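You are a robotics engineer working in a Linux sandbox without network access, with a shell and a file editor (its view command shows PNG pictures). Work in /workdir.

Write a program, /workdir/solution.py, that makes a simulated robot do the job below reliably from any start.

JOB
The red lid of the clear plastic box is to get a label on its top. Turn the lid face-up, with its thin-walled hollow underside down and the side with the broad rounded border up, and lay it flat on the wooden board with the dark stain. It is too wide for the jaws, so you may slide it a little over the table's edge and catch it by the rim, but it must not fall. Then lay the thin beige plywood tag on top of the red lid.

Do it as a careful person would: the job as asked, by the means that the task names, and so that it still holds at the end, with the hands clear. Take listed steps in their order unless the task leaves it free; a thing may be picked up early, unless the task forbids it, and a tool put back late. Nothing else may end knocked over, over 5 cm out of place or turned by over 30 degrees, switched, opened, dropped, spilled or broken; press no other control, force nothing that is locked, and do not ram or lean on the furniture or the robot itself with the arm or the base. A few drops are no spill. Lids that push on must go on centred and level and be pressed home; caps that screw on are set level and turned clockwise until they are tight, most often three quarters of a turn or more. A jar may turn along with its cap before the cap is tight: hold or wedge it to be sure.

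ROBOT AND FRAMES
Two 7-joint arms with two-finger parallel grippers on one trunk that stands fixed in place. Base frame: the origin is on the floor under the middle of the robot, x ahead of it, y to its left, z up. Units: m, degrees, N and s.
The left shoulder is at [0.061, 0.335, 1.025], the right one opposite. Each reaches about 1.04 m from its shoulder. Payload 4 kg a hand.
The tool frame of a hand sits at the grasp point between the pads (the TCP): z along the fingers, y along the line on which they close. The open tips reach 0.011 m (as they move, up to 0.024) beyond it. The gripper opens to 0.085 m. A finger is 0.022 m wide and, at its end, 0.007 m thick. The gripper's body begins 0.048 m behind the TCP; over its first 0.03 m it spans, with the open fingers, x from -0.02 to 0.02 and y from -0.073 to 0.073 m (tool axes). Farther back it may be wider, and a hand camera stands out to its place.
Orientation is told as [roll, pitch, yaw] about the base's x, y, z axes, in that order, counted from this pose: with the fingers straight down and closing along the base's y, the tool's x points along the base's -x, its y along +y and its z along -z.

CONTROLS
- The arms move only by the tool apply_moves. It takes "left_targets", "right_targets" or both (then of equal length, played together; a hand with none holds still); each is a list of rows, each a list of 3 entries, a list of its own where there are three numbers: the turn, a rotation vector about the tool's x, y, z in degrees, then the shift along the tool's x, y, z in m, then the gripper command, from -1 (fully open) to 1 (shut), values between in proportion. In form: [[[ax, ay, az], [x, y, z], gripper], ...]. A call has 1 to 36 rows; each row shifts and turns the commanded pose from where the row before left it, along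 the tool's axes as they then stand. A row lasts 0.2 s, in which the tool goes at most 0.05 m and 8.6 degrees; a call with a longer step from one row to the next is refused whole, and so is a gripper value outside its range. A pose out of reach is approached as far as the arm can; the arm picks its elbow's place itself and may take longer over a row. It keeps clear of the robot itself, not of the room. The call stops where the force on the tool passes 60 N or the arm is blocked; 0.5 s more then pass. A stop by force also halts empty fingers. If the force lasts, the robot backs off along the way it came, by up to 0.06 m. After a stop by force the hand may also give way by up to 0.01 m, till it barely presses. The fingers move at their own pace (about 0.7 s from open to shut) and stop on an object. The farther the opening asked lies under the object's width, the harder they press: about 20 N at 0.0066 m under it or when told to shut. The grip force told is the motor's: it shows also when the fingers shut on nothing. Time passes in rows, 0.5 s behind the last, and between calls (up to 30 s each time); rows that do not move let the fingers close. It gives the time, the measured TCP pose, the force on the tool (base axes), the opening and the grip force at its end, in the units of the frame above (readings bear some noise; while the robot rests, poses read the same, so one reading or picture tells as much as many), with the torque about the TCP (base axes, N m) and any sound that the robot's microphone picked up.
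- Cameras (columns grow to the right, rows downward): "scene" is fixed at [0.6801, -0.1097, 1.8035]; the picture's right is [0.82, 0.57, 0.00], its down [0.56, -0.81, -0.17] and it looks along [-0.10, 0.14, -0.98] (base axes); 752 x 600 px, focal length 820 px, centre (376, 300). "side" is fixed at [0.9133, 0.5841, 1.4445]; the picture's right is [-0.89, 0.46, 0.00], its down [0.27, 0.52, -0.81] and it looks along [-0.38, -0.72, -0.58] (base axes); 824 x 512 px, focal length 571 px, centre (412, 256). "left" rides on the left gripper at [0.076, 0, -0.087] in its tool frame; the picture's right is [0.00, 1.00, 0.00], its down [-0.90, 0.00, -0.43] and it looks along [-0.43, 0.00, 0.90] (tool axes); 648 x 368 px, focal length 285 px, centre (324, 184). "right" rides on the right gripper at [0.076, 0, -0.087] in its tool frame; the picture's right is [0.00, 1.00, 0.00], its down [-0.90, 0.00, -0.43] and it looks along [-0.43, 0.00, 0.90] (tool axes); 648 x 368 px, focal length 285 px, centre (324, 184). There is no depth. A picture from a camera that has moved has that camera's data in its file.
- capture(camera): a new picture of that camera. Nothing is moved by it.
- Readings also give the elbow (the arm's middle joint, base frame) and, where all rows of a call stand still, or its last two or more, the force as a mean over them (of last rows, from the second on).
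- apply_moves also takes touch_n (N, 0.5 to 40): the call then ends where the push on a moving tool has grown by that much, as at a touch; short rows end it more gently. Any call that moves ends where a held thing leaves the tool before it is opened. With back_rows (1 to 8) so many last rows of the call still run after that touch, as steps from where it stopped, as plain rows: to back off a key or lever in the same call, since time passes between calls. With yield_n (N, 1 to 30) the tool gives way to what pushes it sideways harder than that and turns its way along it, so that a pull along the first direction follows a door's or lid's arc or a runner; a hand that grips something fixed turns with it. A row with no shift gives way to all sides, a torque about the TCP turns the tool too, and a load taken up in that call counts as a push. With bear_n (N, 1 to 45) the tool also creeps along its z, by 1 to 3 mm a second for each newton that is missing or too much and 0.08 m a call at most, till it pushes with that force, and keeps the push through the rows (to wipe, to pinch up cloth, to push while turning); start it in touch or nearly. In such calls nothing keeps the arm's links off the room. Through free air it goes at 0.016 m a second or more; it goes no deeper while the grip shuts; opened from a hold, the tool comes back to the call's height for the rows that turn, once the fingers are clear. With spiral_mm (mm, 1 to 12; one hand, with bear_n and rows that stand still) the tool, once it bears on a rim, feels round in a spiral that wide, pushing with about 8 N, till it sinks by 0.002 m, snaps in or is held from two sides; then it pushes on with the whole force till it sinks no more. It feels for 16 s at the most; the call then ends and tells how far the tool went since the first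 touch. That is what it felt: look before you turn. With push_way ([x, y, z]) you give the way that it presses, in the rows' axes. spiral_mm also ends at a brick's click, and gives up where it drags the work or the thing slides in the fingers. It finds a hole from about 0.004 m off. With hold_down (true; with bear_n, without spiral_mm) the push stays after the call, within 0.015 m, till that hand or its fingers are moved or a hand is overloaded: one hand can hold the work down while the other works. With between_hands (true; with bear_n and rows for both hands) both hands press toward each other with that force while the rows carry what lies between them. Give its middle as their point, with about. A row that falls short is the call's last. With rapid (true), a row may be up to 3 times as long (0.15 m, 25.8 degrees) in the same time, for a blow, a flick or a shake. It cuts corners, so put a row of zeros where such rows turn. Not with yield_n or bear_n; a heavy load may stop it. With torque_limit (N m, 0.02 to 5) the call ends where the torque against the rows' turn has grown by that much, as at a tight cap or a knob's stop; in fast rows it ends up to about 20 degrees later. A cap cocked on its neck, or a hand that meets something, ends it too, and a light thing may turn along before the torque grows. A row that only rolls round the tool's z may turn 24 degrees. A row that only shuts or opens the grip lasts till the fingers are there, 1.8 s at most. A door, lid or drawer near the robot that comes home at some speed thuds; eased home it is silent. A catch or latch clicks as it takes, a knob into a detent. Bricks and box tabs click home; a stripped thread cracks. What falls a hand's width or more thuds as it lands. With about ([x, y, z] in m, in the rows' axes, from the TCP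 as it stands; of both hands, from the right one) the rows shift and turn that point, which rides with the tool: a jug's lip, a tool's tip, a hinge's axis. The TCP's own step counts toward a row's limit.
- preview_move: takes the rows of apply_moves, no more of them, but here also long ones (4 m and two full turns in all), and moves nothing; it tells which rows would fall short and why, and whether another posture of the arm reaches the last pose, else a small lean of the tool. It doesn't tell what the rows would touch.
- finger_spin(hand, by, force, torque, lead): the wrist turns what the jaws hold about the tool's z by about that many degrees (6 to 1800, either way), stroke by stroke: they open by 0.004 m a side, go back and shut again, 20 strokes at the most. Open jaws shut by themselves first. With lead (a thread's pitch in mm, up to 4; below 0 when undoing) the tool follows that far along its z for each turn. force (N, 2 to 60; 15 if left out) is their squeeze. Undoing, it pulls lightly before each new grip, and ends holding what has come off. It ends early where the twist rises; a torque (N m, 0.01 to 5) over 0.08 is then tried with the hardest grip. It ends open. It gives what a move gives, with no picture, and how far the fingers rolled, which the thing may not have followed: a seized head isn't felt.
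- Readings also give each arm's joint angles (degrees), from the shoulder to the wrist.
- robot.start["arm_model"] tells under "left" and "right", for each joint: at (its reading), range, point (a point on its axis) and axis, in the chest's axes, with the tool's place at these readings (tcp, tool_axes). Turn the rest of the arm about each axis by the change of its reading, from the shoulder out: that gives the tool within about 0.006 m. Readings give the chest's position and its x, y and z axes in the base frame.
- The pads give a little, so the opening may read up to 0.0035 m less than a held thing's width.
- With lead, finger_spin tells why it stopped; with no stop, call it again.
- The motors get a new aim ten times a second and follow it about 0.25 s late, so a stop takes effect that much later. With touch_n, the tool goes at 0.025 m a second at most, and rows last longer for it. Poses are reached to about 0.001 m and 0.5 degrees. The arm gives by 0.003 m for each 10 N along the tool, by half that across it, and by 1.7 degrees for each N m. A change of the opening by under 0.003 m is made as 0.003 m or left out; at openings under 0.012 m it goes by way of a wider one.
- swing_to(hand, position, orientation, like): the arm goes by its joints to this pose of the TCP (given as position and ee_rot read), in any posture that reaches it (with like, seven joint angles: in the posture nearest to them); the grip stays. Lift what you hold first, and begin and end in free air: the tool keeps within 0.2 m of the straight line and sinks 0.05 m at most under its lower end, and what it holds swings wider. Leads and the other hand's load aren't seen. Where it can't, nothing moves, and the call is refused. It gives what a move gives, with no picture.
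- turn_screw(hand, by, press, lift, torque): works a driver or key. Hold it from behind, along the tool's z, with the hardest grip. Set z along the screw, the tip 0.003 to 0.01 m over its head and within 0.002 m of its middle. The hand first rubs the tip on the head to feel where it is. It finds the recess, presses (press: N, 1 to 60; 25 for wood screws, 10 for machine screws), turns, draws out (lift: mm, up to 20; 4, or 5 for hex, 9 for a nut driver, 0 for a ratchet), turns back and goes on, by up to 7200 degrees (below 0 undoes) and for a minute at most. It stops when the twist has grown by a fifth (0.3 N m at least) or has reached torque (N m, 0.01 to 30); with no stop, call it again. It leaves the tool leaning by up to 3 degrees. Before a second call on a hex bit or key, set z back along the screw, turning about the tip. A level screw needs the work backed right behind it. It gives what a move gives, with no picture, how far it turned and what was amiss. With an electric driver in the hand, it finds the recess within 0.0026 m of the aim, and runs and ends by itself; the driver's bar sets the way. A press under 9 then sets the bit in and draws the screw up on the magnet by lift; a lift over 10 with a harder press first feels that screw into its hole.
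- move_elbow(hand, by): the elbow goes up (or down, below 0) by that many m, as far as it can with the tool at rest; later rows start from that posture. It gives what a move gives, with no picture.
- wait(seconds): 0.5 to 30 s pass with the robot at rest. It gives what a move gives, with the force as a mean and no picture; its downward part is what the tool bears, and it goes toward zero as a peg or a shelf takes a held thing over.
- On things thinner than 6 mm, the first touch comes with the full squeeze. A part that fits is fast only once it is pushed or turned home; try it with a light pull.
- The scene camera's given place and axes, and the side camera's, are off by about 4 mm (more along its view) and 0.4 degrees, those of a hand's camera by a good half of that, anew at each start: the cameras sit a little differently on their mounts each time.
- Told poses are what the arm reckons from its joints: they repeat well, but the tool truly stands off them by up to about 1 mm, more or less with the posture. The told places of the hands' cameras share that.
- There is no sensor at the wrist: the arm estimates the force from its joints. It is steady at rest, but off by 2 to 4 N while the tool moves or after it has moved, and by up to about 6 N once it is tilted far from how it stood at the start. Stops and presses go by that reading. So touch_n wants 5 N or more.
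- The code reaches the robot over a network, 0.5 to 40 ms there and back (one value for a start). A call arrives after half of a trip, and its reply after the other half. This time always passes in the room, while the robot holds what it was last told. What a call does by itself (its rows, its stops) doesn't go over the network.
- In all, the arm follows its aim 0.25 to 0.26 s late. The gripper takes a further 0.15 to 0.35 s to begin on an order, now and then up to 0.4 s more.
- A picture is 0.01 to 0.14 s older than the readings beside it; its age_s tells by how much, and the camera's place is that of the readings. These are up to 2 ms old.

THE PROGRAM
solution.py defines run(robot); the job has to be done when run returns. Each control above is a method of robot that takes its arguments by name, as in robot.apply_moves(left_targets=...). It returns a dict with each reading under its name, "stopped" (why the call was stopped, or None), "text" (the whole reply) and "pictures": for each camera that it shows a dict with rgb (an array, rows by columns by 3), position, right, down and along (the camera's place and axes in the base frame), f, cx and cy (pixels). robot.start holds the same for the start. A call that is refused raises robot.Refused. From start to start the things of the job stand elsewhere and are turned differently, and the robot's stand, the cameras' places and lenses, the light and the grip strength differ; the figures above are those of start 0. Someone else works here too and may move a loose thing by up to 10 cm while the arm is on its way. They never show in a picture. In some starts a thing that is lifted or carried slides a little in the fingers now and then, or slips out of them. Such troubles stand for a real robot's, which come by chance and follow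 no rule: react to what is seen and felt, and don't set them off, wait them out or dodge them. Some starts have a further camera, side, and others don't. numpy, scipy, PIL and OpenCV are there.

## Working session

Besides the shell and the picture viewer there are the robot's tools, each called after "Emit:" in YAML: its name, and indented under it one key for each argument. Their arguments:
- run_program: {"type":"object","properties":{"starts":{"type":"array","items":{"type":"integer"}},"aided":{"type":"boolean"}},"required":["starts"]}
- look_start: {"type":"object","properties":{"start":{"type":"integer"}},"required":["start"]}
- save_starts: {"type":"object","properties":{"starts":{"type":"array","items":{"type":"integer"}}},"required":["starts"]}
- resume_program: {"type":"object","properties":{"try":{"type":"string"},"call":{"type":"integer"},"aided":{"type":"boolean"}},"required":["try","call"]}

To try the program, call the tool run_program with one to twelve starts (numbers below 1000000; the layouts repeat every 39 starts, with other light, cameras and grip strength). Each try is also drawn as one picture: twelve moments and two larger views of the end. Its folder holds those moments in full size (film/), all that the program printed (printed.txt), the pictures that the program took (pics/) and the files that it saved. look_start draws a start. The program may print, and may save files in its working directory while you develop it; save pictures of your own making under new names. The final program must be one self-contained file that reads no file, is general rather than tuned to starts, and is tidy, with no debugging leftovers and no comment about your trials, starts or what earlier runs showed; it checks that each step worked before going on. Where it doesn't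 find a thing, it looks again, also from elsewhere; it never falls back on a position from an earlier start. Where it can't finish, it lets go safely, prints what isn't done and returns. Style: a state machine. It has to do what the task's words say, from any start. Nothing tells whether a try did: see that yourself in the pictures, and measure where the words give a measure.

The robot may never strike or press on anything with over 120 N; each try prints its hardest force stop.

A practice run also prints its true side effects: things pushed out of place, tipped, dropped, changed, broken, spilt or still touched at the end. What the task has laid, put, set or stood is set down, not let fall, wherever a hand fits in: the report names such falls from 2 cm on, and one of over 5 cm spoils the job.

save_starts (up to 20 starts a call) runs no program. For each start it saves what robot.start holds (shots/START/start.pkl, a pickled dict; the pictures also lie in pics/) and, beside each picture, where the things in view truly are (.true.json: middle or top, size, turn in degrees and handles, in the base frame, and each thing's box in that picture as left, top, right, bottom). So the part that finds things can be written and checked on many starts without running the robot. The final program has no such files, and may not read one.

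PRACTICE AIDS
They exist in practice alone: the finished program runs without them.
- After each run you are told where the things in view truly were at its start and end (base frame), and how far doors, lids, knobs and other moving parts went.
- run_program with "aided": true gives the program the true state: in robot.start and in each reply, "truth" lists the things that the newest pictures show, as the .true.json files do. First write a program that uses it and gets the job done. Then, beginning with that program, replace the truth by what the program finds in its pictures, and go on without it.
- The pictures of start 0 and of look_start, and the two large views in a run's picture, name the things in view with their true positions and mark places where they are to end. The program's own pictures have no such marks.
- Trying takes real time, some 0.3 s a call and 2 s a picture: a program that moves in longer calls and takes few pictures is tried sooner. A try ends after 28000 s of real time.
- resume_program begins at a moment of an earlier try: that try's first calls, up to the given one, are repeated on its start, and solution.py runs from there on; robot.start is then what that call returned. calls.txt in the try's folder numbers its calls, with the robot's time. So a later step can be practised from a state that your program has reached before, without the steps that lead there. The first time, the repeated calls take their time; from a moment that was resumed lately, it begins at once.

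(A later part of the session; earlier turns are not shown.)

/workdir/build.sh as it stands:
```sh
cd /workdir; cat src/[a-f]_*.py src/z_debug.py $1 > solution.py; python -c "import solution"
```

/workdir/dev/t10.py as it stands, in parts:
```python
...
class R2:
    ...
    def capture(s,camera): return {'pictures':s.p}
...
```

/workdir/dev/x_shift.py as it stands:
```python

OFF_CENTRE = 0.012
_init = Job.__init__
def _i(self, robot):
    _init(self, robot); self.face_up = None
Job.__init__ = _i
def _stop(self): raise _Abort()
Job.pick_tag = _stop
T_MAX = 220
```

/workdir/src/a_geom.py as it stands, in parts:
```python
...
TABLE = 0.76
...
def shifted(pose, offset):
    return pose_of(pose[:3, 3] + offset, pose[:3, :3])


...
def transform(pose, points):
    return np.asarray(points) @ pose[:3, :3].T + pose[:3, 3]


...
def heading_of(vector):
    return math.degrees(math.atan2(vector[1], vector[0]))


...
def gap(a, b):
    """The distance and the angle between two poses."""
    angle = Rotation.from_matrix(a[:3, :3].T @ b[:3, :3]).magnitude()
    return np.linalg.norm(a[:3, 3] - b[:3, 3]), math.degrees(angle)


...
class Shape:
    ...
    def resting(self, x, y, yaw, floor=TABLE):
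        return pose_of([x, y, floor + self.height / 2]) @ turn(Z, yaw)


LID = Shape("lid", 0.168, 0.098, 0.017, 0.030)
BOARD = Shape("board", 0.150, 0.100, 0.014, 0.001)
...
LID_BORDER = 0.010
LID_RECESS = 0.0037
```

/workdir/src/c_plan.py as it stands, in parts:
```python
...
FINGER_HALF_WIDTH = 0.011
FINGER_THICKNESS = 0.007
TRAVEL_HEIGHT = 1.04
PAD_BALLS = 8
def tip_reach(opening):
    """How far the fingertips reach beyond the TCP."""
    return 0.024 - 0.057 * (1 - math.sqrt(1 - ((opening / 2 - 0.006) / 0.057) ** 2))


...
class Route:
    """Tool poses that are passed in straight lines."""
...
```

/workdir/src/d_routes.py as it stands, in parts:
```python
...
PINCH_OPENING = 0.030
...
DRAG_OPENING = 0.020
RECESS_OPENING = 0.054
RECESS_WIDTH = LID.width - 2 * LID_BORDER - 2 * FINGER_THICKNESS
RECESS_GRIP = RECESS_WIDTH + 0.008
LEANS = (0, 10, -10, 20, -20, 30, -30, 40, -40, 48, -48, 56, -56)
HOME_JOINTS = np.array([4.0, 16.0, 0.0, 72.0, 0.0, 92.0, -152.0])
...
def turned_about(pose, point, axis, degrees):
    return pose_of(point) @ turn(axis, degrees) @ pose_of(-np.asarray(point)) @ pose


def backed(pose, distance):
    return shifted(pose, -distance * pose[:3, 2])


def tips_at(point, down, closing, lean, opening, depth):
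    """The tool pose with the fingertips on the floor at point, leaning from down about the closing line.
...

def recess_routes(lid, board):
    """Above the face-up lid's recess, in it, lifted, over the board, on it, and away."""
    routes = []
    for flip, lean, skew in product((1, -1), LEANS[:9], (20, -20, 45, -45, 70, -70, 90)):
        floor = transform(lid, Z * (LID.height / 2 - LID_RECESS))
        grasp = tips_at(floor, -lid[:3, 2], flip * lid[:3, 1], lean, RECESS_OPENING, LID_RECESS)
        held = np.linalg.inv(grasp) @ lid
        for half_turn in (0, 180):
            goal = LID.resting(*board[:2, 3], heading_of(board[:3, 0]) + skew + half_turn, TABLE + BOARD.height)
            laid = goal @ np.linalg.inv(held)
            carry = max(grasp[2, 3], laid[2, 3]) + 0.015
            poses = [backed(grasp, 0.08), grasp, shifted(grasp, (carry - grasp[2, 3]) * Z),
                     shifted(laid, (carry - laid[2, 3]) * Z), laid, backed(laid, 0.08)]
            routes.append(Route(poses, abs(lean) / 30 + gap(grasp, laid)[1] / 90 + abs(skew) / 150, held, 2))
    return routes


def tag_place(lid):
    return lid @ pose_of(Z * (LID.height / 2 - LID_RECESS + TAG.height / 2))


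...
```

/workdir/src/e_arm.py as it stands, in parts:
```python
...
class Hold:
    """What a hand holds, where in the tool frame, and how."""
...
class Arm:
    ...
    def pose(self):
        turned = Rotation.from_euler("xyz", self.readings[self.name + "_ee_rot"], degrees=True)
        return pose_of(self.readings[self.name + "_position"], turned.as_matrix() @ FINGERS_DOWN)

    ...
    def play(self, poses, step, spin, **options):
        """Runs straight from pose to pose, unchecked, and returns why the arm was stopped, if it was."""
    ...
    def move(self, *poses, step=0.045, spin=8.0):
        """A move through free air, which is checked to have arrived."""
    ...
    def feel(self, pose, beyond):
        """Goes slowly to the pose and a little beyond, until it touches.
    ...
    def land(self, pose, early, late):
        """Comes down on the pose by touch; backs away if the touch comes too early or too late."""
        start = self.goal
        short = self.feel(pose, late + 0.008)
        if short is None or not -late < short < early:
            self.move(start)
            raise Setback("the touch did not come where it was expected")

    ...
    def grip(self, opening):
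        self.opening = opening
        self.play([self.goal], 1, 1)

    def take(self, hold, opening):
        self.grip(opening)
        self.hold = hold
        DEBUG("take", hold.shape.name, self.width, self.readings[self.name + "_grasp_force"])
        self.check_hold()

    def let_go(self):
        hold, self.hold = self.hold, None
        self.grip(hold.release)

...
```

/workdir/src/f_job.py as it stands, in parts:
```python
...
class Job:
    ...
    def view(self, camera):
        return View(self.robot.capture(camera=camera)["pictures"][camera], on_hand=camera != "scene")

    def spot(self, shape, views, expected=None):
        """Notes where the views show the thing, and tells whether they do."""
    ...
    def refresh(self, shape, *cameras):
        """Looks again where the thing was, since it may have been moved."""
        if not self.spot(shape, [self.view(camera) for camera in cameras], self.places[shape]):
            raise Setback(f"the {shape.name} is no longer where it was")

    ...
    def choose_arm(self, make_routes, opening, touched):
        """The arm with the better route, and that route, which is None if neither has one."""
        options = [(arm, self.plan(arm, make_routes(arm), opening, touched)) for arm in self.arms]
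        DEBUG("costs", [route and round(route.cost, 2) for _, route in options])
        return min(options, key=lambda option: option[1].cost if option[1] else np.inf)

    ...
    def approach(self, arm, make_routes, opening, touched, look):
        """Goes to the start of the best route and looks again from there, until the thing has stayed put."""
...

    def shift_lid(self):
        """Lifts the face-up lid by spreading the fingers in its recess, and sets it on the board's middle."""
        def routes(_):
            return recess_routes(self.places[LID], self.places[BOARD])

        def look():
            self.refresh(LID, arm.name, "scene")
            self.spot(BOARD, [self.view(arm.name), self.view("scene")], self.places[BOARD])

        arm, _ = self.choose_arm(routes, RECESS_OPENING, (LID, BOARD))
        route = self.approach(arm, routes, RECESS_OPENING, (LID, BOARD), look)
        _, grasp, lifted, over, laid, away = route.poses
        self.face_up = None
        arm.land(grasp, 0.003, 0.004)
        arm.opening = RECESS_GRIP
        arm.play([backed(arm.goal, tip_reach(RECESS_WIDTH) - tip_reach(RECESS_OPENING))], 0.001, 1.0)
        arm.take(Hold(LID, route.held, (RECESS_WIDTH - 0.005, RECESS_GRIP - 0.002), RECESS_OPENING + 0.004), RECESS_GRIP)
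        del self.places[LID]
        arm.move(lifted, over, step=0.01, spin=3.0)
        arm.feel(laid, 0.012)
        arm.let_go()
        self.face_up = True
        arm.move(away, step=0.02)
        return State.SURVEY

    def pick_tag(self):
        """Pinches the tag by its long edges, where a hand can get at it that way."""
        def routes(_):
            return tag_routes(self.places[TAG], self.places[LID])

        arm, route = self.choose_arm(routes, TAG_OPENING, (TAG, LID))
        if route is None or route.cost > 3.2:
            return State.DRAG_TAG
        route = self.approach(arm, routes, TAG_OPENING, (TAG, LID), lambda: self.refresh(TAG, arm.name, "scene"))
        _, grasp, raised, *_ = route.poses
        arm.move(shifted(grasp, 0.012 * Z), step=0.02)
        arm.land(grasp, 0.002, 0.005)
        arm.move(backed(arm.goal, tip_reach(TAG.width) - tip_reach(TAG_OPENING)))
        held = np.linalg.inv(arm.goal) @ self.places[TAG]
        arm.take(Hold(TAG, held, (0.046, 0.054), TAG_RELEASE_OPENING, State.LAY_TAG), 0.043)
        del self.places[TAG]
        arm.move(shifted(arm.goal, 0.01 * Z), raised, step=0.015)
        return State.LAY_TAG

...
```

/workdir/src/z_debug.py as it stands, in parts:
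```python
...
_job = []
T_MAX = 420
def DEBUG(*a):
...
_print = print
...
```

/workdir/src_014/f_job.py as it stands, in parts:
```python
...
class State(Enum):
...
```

Emit:
resume_program:
  try: "017_start26"
  call: 54
  aided: true

```text
start 26: the program ran to its end; ended at 126 s after 32 calls; force stops 0; side effects: none; picture: runs/018_start26/film.png
truly, at the start (base frame, m): lid middle [0.753, -0.099, 0.768], turned -92.0 degrees; brown wooden board middle [0.614, 0.094, 0.767], turned 169.0 degrees; plywood tag middle [0.933, 0.011, 0.761], turned -83.0 degrees; lidded box middle [0.507, -0.184, 0.79], turned 49.0 degrees
truly, at the end (base frame, m): lid middle [0.6, 0.072, 0.782], turned -69.0 degrees; brown wooden board middle [0.614, 0.094, 0.767], turned 169.0 degrees; plywood tag middle [0.933, 0.011, 0.761], turned -83.0 degrees; cut length of line middle [0.763, 0.213, 0.76]; block pair middle [0.864, 0.185, 0.764], turned to 0.0 degrees (shut 0.0, open 16.0); block pair middle [0.87, 0.21, 0.764], turned to 0.0 degrees (shut 0.0, open 16.0); lidded box middle [0.507, -0.184, 0.79], turned 49.0 degrees; block pair middle [0.89, 0.18, 0.764], turned to 0.0 degrees (shut 0.0, open 16.0); pale wooden block middle [0.908, 0.1, 0.764], turned 3.0 degrees; block pair middle [0.875, 0.236, 0.764], turned to -0.0 degrees (shut 0.0, open 16.0); glass storage jar middle [0.86, -0.1, 0.842], turned -90.0 degrees; pale wooden block middle [0.912, 0.136, 0.764], turned -73.0 degrees; coaster middle [0.895, 0.205, 0.764], turned -102.0 degrees; lid middle [0.86, -0.1, 0.927], turned -90.0 degrees; block pair middle [0.915, 0.174, 0.764], turned to 0.0 degrees (shut 0.0, open 16.0); block pair middle [0.9, 0.23, 0.764], turned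 to -0.0 degrees (shut 0.0, open 16.0)
truly, parts that move: block pair turns from 0 (shut) to 16 (open) degrees: 0 at the start, 0 to 0 on the way, 0 at the end; block pair turns from 0 (shut) to 16 (open) degrees: 0 at the start, 0 to 0 on the way, 0 at the end; block pair turns from 0 (shut) to 16 (open) degrees: 0 at the start, 0 to 0 on the way, 0 at the end; block pair turns from 0 (shut) to 16 (open) degrees: -0 at the start, -0 to -0 on the way, -0 at the end; block pair turns from 0 (shut) to 16 (open) degrees: 0 at the start, 0 to 0 on the way, 0 at the end; block pair turns from 0 (shut) to 16 (open) degrees: -0 at the start, -0 to -0 on the way, -0 at the end
start w 0.0544 f 0.2 [0.606  0.0729 0.8071] [-0.1, -0.8, 1.8] [([0.607, 0.075, 0.782], -68.0, 0), ([0.86, -0.1, 0.927], -90.0, 0)]
open 0.058 w 0.0584 f 0.1 [0.6055 0.0724 0.8061] [0.0, -1.4, 1.8] [([0.605, 0.074, 0.782], -68.0, 0), ([0.86, -0.1, 0.927], -90.0, 0)]
open 0.062 w 0.0624 f 0.2 [0.6057 0.0727 0.8051] [0.2, -1.9, 2.5] [([0.605, 0.074, 0.782], -68.0, 0), ([0.86, -0.1, 0.927], -90.0, 0)]
open 0.066 w 0.0668 f 0.1 [0.6055 0.0725 0.8041] [0.3, -0.5, 1.4] [([0.605, 0.074, 0.782], -68.0, 0), ([0.86, -0.1, 0.927], -90.0, 0)]
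open 0.070 w 0.0712 f 0.1 [0.6055 0.0725 0.804 ] [0.3, -0.5, 1.1] [([0.605, 0.074, 0.784], -68.0, 0), ([0.86, -0.1, 0.927], -90.0, 0)]
open 0.075 w 0.0728 f 0.8 [0.6061 0.0725 0.8056] [0.5, -0.5, 2.9] [([0.611, 0.076, 0.782], -68.0, 0), ([0.86, -0.1, 0.927], -90.0, 0)]
open 0.085 w 0.0848 f 0.0 [0.6058 0.0728 0.8038] [0.8, -1.0, -0.7] [([0.613, 0.077, 0.782], -68.0, 0), ([0.86, -0.1, 0.927], -90.0, 0)]
lifted w 0.0848 f 0.0 [0.6058 0.0728 0.8191] [-1.1, 0.9, -0.3] [([0.613, 0.077, 0.782], -68.0, 0), ([0.86, -0.1, 0.927], -90.0, 0)]
moved w 0.0848 f 0.1 [0.6058 0.1033 0.8186] [-1.6, -1.1, -1.2] [([0.613, 0.077, 0.782], -68.0, 0)]
moved w 0.0848 f 0.1 [0.6124 0.0929 0.8186] [0.3, -0.2, -0.8] [([0.613, 0.077, 0.782], -68.0, 0)]
-0.0022090414063531977
down w 0.0852 f 0.2 [0.6131 0.0929 0.8016] [-1.3, 1.9, 0.8] [([0.613, 0.077, 0.782], -68.0, 0)]
closed w 0.0552 f 4.0 [0.6179 0.0939 0.8096] [3.1, 0.7, 10.5] [([0.607, 0.074, 0.782], -68.0, 0)]
away w 0.0540 f 0.0 [0.6124 0.0926 0.8514] [-1.0, -0.3, -2.4] [([0.6, 0.072, 0.782], -69.0, 0), ([0.86, -0.1, 0.927], -90.0, 0)]
```

```bash
cd /workdir; cat > dev/x_probe.py <<'EOF'

def run(robot):
    job = Job(robot); _job.append(job)
    arm = job.arms[0]
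    def rep(tag, cam="right"):
        r = robot.capture(camera=cam)
        t = r.get("truth", []); t = t["things"] if isinstance(t, dict) else t
        _print(tag, "w %.4f f %.1f" % (arm.width, job.readings["left_grasp_force"]), np.round(arm.pose[:3,3],4), job.readings["left_contact_force"],
          [(x["centre"], x.get("yaw"), x.get("tilt")) for x in t if x["name"]=="lid" and x["centre"][2]<0.9])
    arm.opening = RECESS_OPENING
    rep("start")
    g0 = arm.goal
    ahead = g0[:3,0]
    for o in (0.066, 0.068, 0.070):
        arm.opening = o
        arm.play([backed(g0, tip_reach(o) - tip_reach(RECESS_OPENING))]*4, 0.001, 1.0)
        rep("open %.3f" % o)
        g1 = arm.goal
        arm.play([shifted(g1, 0.008*Z)], 0.003, 1.0)
        rep("lifted")
        arm.play([shifted(arm.goal, 0.012*ahead)], 0.006, 1.0)
        rep("moved")
        arm.play([shifted(arm.goal, -0.012*ahead)], 0.006, 1.0)
        arm.play([shifted(g1, 0.0005*Z)], 0.002, 1.0)
        rep("down")
        arm.opening = RECESS_OPENING
        arm.play([shifted(g0, 0.002*Z)]*3, 0.01, 1.0)
        rep("closed")
    arm.play([shifted(arm.goal, 0.05*Z)], 0.01, 1.0)
    rep("away")
EOF
sh build.sh dev/x_probe.py
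```

```text
(no output)
```

Emit:
resume_program:
  try: "017_start26"
  call: 54
  aided: true

```text
start 26: the program ran to its end; ended at 128 s after 36 calls; force stops 0; side effects: none; picture: runs/019_start26/film.png
truly, at the start (base frame, m): lid middle [0.753, -0.099, 0.768], turned -92.0 degrees; brown wooden board middle [0.614, 0.094, 0.767], turned 169.0 degrees; plywood tag middle [0.933, 0.011, 0.761], turned -83.0 degrees; lidded box middle [0.507, -0.184, 0.79], turned 49.0 degrees
truly, at the end (base frame, m): lid middle [0.621, 0.079, 0.782], turned -69.0 degrees; brown wooden board middle [0.614, 0.094, 0.767], turned 169.0 degrees; plywood tag middle [0.933, 0.011, 0.761], turned -83.0 degrees; cut length of line middle [0.763, 0.213, 0.76]; lidded box middle [0.507, -0.184, 0.79], turned 49.0 degrees; block pair middle [0.864, 0.185, 0.764], turned to 0.0 degrees (shut 0.0, open 16.0); glass storage jar middle [0.86, -0.1, 0.842], turned -90.0 degrees; block pair middle [0.87, 0.21, 0.764], turned to 0.0 degrees (shut 0.0, open 16.0); lid middle [0.86, -0.1, 0.927], turned -90.0 degrees; block pair middle [0.89, 0.18, 0.764], turned to 0.0 degrees (shut 0.0, open 16.0); pale wooden block middle [0.908, 0.1, 0.764], turned 3.0 degrees; pale wooden block middle [0.912, 0.136, 0.764], turned -73.0 degrees; block pair middle [0.875, 0.236, 0.764], turned to -0.0 degrees (shut 0.0, open 16.0); coaster middle [0.895, 0.205, 0.764], turned -102.0 degrees; block pair middle [0.915, 0.174, 0.764], turned to 0.0 degrees (shut 0.0, open 16.0); pale wooden block middle [0.934, 0.104, 0.764], turned -63.0 degrees
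truly, parts that move: block pair turns from 0 (shut) to 16 (open) degrees: 0 at the start, 0 to 0 on the way, 0 at the end; block pair turns from 0 (shut) to 16 (open) degrees: 0 at the start, 0 to 0 on the way, 0 at the end; block pair turns from 0 (shut) to 16 (open) degrees: 0 at the start, 0 to 0 on the way, 0 at the end; block pair turns from 0 (shut) to 16 (open) degrees: -0 at the start, -0 to -0 on the way, -0 at the end; block pair turns from 0 (shut) to 16 (open) degrees: 0 at the start, 0 to 0 on the way, 0 at the end
start w 0.0544 f 0.2 [0.606  0.0729 0.8071] [-0.1, -0.8, 1.8] [([0.607, 0.075, 0.782], -68.0, 0)]
open 0.066 w 0.0668 f 0.8 [0.6053 0.0718 0.807 ] [0.1, -1.0, 4.6] [([0.605, 0.074, 0.782], -68.0, 0)]
lifted w 0.0664 f 0.0 [0.6054 0.073  0.8115] [0.3, 0.0, -0.4] [([0.606, 0.075, 0.782], -68.0, 0)]
moved w 0.0664 f 0.2 [0.6098 0.0621 0.8118] [-0.1, -0.5, -1.3] [([0.606, 0.075, 0.782], -68.0, 0)]
down w 0.0664 f 0.5 [0.6061 0.0723 0.808 ] [-1.8, -0.4, 5.2] [([0.606, 0.075, 0.782], -68.0, 0)]
closed w 0.0544 f 0.9 [0.6047 0.0724 0.8107] [-0.1, -1.5, 1.3] [([0.611, 0.076, 0.782], -68.0, 0)]
open 0.068 w 0.0688 f 2.2 [0.6054 0.0727 0.8073] [-2.0, -0.6, 5.9] [([0.611, 0.076, 0.782], -69.0, 0)]
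lifted w 0.0684 f 0.0 [0.6053 0.0727 0.8114] [-0.8, -1.3, 0.6] [([0.611, 0.076, 0.782], -69.0, 0)]
moved w 0.0684 f 0.0 [0.6103 0.0611 0.8122] [-1.1, 0.6, 0.5] [([0.611, 0.076, 0.782], -69.0, 0)]
down w 0.0688 f 1.5 [0.6061 0.0722 0.8073] [-1.2, -0.6, 3.8] [([0.611, 0.076, 0.782], -69.0, 0)]
closed w 0.0540 f 1.3 [0.6059 0.0723 0.8109] [-0.2, -1.3, 3.5] [([0.617, 0.079, 0.782], -69.0, 0)]
open 0.070 w 0.0704 f 2.2 [0.6054 0.0721 0.8062] [-0.1, 1.2, 4.6] [([0.615, 0.078, 0.782], -69.0, 0)]
lifted w 0.0700 f 0.1 [0.6055 0.0727 0.8109] [0.8, 0.5, -1.3] [([0.614, 0.077, 0.782], -69.0, 0)]
moved w 0.0700 f 0.1 [0.6098 0.0611 0.81  ] [-0.3, 0.7, -1.3] [([0.614, 0.077, 0.782], -69.0, 0)]
down w 0.0704 f 0.9 [0.6054 0.0724 0.8064] [0.0, -0.4, 3.5] [([0.614, 0.077, 0.782], -69.0, 0)]
closed w 0.0548 f 1.3 [0.6055 0.0713 0.8107] [0.6, -1.4, 2.8] [([0.621, 0.078, 0.782], -69.0, 0)]
away w 0.0544 f 0.0 [0.6051 0.0726 0.8589] [0.3, -0.9, -0.6] [([0.621, 0.079, 0.782], -69.0, 0)]
```

```bash
cd /workdir; cat > dev/x_probe.py <<'EOF'

def run(robot):
    job = Job(robot); _job.append(job)
    arm = job.arms[0]
    last = {}
    def rep(tag, cam="right"):
        r = robot.capture(camera=cam)
        t = r.get("truth", []); t = t["things"] if isinstance(t, dict) else t
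        L = [(x["centre"], x.get("yaw"), x.get("tilt")) for x in t if x["name"]=="lid" and x["centre"][2]<0.9]
        if L: last["lid"] = L[0]
        _print(tag, "w %.4f f %.1f" % (arm.width, job.readings["left_grasp_force"]), np.round(arm.pose[:3,3],4), job.readings["left_contact_force"], L)
    arm.opening = RECESS_OPENING
    rep("start")
    g0 = arm.goal
    arm.play([shifted(g0, 0.025*Z)], 0.01, 1.0)
    for tilt in (0, 20):
        c, yaw, _ = last["lid"]
        lid = LID.resting(c[0], c[1], yaw, TABLE + BOARD.height)
        out = lid[:3,1] * (-1 if lid[0,1] > 0 else 1)
        closing = out * np.sign(out @ g0[:3,1])
        point = lid[:3,3] + out * (0.044) + Z * (LID.height/2 - LID_RECESS)
        grasp = tips_at(point, -Z, closing, 0, 0.024, LID_RECESS)
        grasp = turned_about(grasp, point - out * 0.008, np.cross(Z, out), tilt)
        arm.opening = 0.024
        arm.move(shifted(grasp, 0.025*Z)); arm.move(shifted(grasp, 0.015*Z))
        _print("short", arm.feel(grasp, 0.012))
        rep("landed")
        arm.move(shifted(arm.goal, 0.0005*Z))
        arm.grip(0.0)
        rep("shut %d" % tilt)
        g1 = arm.goal
        arm.play([shifted(g1, 0.012*Z)], 0.003, 1.0)
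        rep("lifted"); robot.capture(camera="left")
        arm.play([shifted(arm.goal, 0.015*Y)], 0.006, 1.0)
        arm.play([arm.goal]*10, 0.006, 1.0)
        rep("moved")
        arm.play([shifted(g1, 0.015*Y+0.001*Z)], 0.003, 1.0)
        rep("down")
        arm.grip(0.024)
        rep("open")
        arm.play([shifted(arm.goal, 0.03*Z)], 0.01, 1.0)
        rep("away")
EOF
sh build.sh dev/x_probe.py
```

```text
(no output)
```

Emit:
resume_program:
  try: "017_start26"
  call: 54
  aided: true

```text
start 26: the program ran to its end; ended at 134 s after 40 calls; force stops 0; side effects: none; picture: runs/020_start26/film.png
truly, at the start (base frame, m): lid middle [0.753, -0.099, 0.768], turned -92.0 degrees; brown wooden board middle [0.614, 0.094, 0.767], turned 169.0 degrees; plywood tag middle [0.933, 0.011, 0.761], turned -83.0 degrees; lidded box middle [0.507, -0.184, 0.79], turned 49.0 degrees
truly, at the end (base frame, m): lid middle [0.604, 0.105, 0.782], turned -68.0 degrees; brown wooden board middle [0.614, 0.094, 0.767], turned 169.0 degrees; plywood tag middle [0.933, 0.011, 0.761], turned -83.0 degrees; cut length of line middle [0.763, 0.213, 0.76]; lidded box middle [0.507, -0.184, 0.79], turned 49.0 degrees; block pair middle [0.864, 0.185, 0.764], turned to 0.0 degrees (shut 0.0, open 16.0); block pair middle [0.87, 0.21, 0.764], turned to 0.0 degrees (shut 0.0, open 16.0); block pair middle [0.89, 0.18, 0.764], turned to 0.0 degrees (shut 0.0, open 16.0); glass storage jar middle [0.86, -0.1, 0.842], turned -90.0 degrees; pale wooden block middle [0.908, 0.1, 0.764], turned 3.0 degrees; block pair middle [0.875, 0.236, 0.764], turned to -0.0 degrees (shut 0.0, open 16.0); coaster middle [0.895, 0.205, 0.764], turned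 -102.0 degrees; pale wooden block middle [0.912, 0.136, 0.764], turned -73.0 degrees; lid middle [0.86, -0.1, 0.927], turned -90.0 degrees; block pair middle [0.915, 0.174, 0.764], turned to 0.0 degrees (shut 0.0, open 16.0); block pair middle [0.9, 0.23, 0.764], turned to -0.0 degrees (shut 0.0, open 16.0)
truly, parts that move: block pair turns from 0 (shut) to 16 (open) degrees: 0 at the start, 0 to 0 on the way, 0 at the end; block pair turns from 0 (shut) to 16 (open) degrees: 0 at the start, 0 to 0 on the way, 0 at the end; block pair turns from 0 (shut) to 16 (open) degrees: 0 at the start, 0 to 0 on the way, 0 at the end; block pair turns from 0 (shut) to 16 (open) degrees: -0 at the start, -0 to -0 on the way, -0 at the end; block pair turns from 0 (shut) to 16 (open) degrees: 0 at the start, 0 to 0 on the way, 0 at the end; block pair turns from 0 (shut) to 16 (open) degrees: -0 at the start, -0 to -0 on the way, -0 at the end
start w 0.0544 f 0.2 [0.606  0.0729 0.8071] [-0.1, -0.8, 1.8] [([0.607, 0.075, 0.782], -68.0, 0)]
short 1.6669116949085188e-05
landed w 0.0244 f 0.3 [0.5665 0.0582 0.811 ] [0.5, -1.6, 2.8] [([0.607, 0.075, 0.782], -68.0, 0)]
shut 0 w 0.0120 f 44.7 [0.5666 0.0582 0.8115] [0.9, -0.5, 2.0] [([0.606, 0.074, 0.782], -68.0, 0)]
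lifted w 0.0120 f 44.8 [0.5654 0.0585 0.8238] [-0.5, -1.0, -1.9] [([0.605, 0.075, 0.795], -68.0, 0)]
moved w 0.0120 f 44.1 [0.5658 0.0732 0.823 ] [-0.5, -0.9, -1.1] [([0.605, 0.09, 0.794], -68.0, 0)]
down w 0.0120 f 45.1 [0.5658 0.0734 0.8119] [0.2, -1.7, -0.8] [([0.605, 0.09, 0.783], -68.0, 0)]
open w 0.0236 f 0.1 [0.5658 0.0734 0.8129] [0.3, -0.1, -1.6] [([0.605, 0.09, 0.782], -68.0, 0)]
away w 0.0236 f 0.1 [0.5654 0.0734 0.8432] [-0.1, 0.8, -0.5] [([0.605, 0.09, 0.782], -68.0, 0)]
short -0.00221889011968508
landed w 0.0240 f 0.2 [0.5573 0.0695 0.8046] [-1.0, 1.1, 0.8] [([0.605, 0.09, 0.782], -68.0, 0)]
shut 20 w 0.0136 f 44.8 [0.5576 0.0705 0.8067] [-2.1, 0.5, 1.9] [([0.604, 0.09, 0.782], -68.0, 0)]
lifted w 0.0136 f 44.7 [0.5571 0.0703 0.8172] [-1.0, 0.9, -2.5] [([0.603, 0.09, 0.793], -68.0, 0)]
moved w 0.0136 f 45.2 [0.5569 0.0854 0.8176] [0.6, -0.9, -1.0] [([0.603, 0.105, 0.793], -68.0, 0)]
down w 0.0136 f 44.1 [0.5574 0.0853 0.807 ] [-0.4, 1.1, 0.7] [([0.603, 0.105, 0.783], -68.0, 0)]
open w 0.0244 f 0.1 [0.5574 0.0853 0.807 ] [-0.4, 1.1, 0.7] [([0.604, 0.105, 0.782], -68.0, 0)]
away w 0.0244 f 0.0 [0.5573 0.085  0.8367] [-0.1, 0.4, -2.1] [([0.604, 0.105, 0.782], -68.0, 0)]
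```

```bash
cd /workdir; cp -r src src_020; python - <<'EOF'
import re
p='src/d_routes.py'; s=open(p).read()
s=s.replace('''RECESS_OPENING = 0.054
RECESS_WIDTH = LID.width - 2 * LID_BORDER - 2 * FINGER_THICKNESS
RECESS_GRIP = RECESS_WIDTH + 0.008
''','')
a=s.index('def recess_routes'); b=s.index('def tag_place')
s=s[:a]+'''def border_routes(lid, board):
    """Above the face-up lid's border, astride it, lifted, over the board, on it, and away."""
    routes = []
    for side, flip, lean, skew in product((1, -1), (1, -1), LEANS[:9], (25, -25, 45, -45, 70, -70, 90)):
        foot = transform(lid, [0, side * (LID.width - LID_BORDER) / 2, LID.height / 2 - LID_RECESS])
        grasp = tips_at(foot, -lid[:3, 2], flip * lid[:3, 1], lean, PINCH_OPENING, LID_RECESS)
        held = np.linalg.inv(grasp) @ lid
        for half_turn in (0, 180):
            goal = LID.resting(*board[:2, 3], heading_of(board[:3, 0]) + skew + half_turn, TABLE + BOARD.height)
            laid = goal @ np.linalg.inv(held)
            carry = max(grasp[2, 3], laid[2, 3]) + 0.015
            poses = [backed(grasp, 0.07), grasp, shifted(grasp, (carry - grasp[2, 3]) * Z),
                     shifted(laid, (carry - laid[2, 3]) * Z), laid, backed(laid, 0.07)]
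            routes.append(Route(poses, abs(lean) / 20 + gap(grasp, laid)[1] / 90 + abs(skew) / 150, held, 2))
    return routes


'''+s[b:]
open(p,'w').write(s)
p='src/c_plan.py'; s=open(p).read()
s=s.replace('FINGER_THICKNESS = 0.007\n','')
open(p,'w').write(s)
p='src/f_job.py'; s=open(p).read()
a=s.index('    def shift_lid'); b=s.index('    def pick_tag')
s=s[:a]+'''    def shift_lid(self):
        """Lifts the face-up lid by its border and sets it on the board's middle."""
        def routes(_):
            return border_routes(self.places[LID], self.places[BOARD])

        def look():
            self.refresh(LID, arm.name, "scene")
            self.spot(BOARD, [self.view(arm.name), self.view("scene")], self.places[BOARD])

        arm, _ = self.choose_arm(routes, PINCH_OPENING, (LID, BOARD))
        route = self.approach(arm, routes, PINCH_OPENING, (LID, BOARD), look)
        _, grasp, lifted, over, laid, away = route.poses
        self.face_up = None
        arm.move(backed(grasp, 0.025))
        arm.land(grasp, 0.016, 0.016)
        arm.move(backed(arm.goal, 0.0005))
        arm.take(Hold(LID, route.held, (0.008, 0.017), PINCH_OPENING), 0.0)
        del self.places[LID]
        arm.move(lifted, over, step=0.01, spin=3.0)
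        arm.feel(laid, 0.012)
        arm.let_go()
        self.face_up = True
        arm.move(away, step=0.02)
        return State.SURVEY

'''+s[b:]
open(p,'w').write(s)
EOF
grep -n "RECESS_\|FINGER_THICK" src/*.py; sh build.sh dev/x_shift.py
```

```text
(no output)
```

Emit:
resume_program:
  try: "016_start26"
  call: 39
  aided: true

```text
start 26: the program ran to its end; ended at 117 s after 26 calls; force stops 0; side effects: none; picture: runs/021_start26/film.png
truly, at the start (base frame, m): lid middle [0.753, -0.099, 0.768], turned -92.0 degrees; brown wooden board middle [0.614, 0.094, 0.767], turned 169.0 degrees; plywood tag middle [0.933, 0.011, 0.761], turned -83.0 degrees; lidded box middle [0.507, -0.184, 0.79], turned 49.0 degrees
truly, at the end (base frame, m): lid middle [0.613, 0.096, 0.782], turned -166.0 degrees; brown wooden board middle [0.614, 0.094, 0.767], turned 169.0 degrees; plywood tag middle [0.933, 0.011, 0.761], turned -83.0 degrees; lidded box middle [0.507, -0.184, 0.79], turned 49.0 degrees
truly, parts that move: block pair turns from 0 (shut) to 16 (open) degrees: 0 at the start, 0 to 0 on the way, 0 at the end; block pair turns from 0 (shut) to 16 (open) degrees: 0 at the start, 0 to 0 on the way, 0 at the end; block pair turns from 0 (shut) to 16 (open) degrees: 0 at the start, 0 to 0 on the way, 0 at the end; block pair turns from 0 (shut) to 16 (open) degrees: -0 at the start, -0 to -0 on the way, -0 at the end; block pair turns from 0 (shut) to 16 (open) degrees: 0 at the start, 0 to 0 on the way, 0 at the end; block pair turns from 0 (shut) to 16 (open) degrees: -0 at the start, -0 to -0 on the way, -0 at the end; block pair turns from 0 (shut) to 16 (open) degrees: -0 at the start, -0 to -0 on the way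, -0 at the end
ABORTED for time
```

```bash
cd /workdir; sed -i 's/^T_MAX = 420/T_MAX = 500/' src/z_debug.py; sh build.sh
```

```text
(no output)
```

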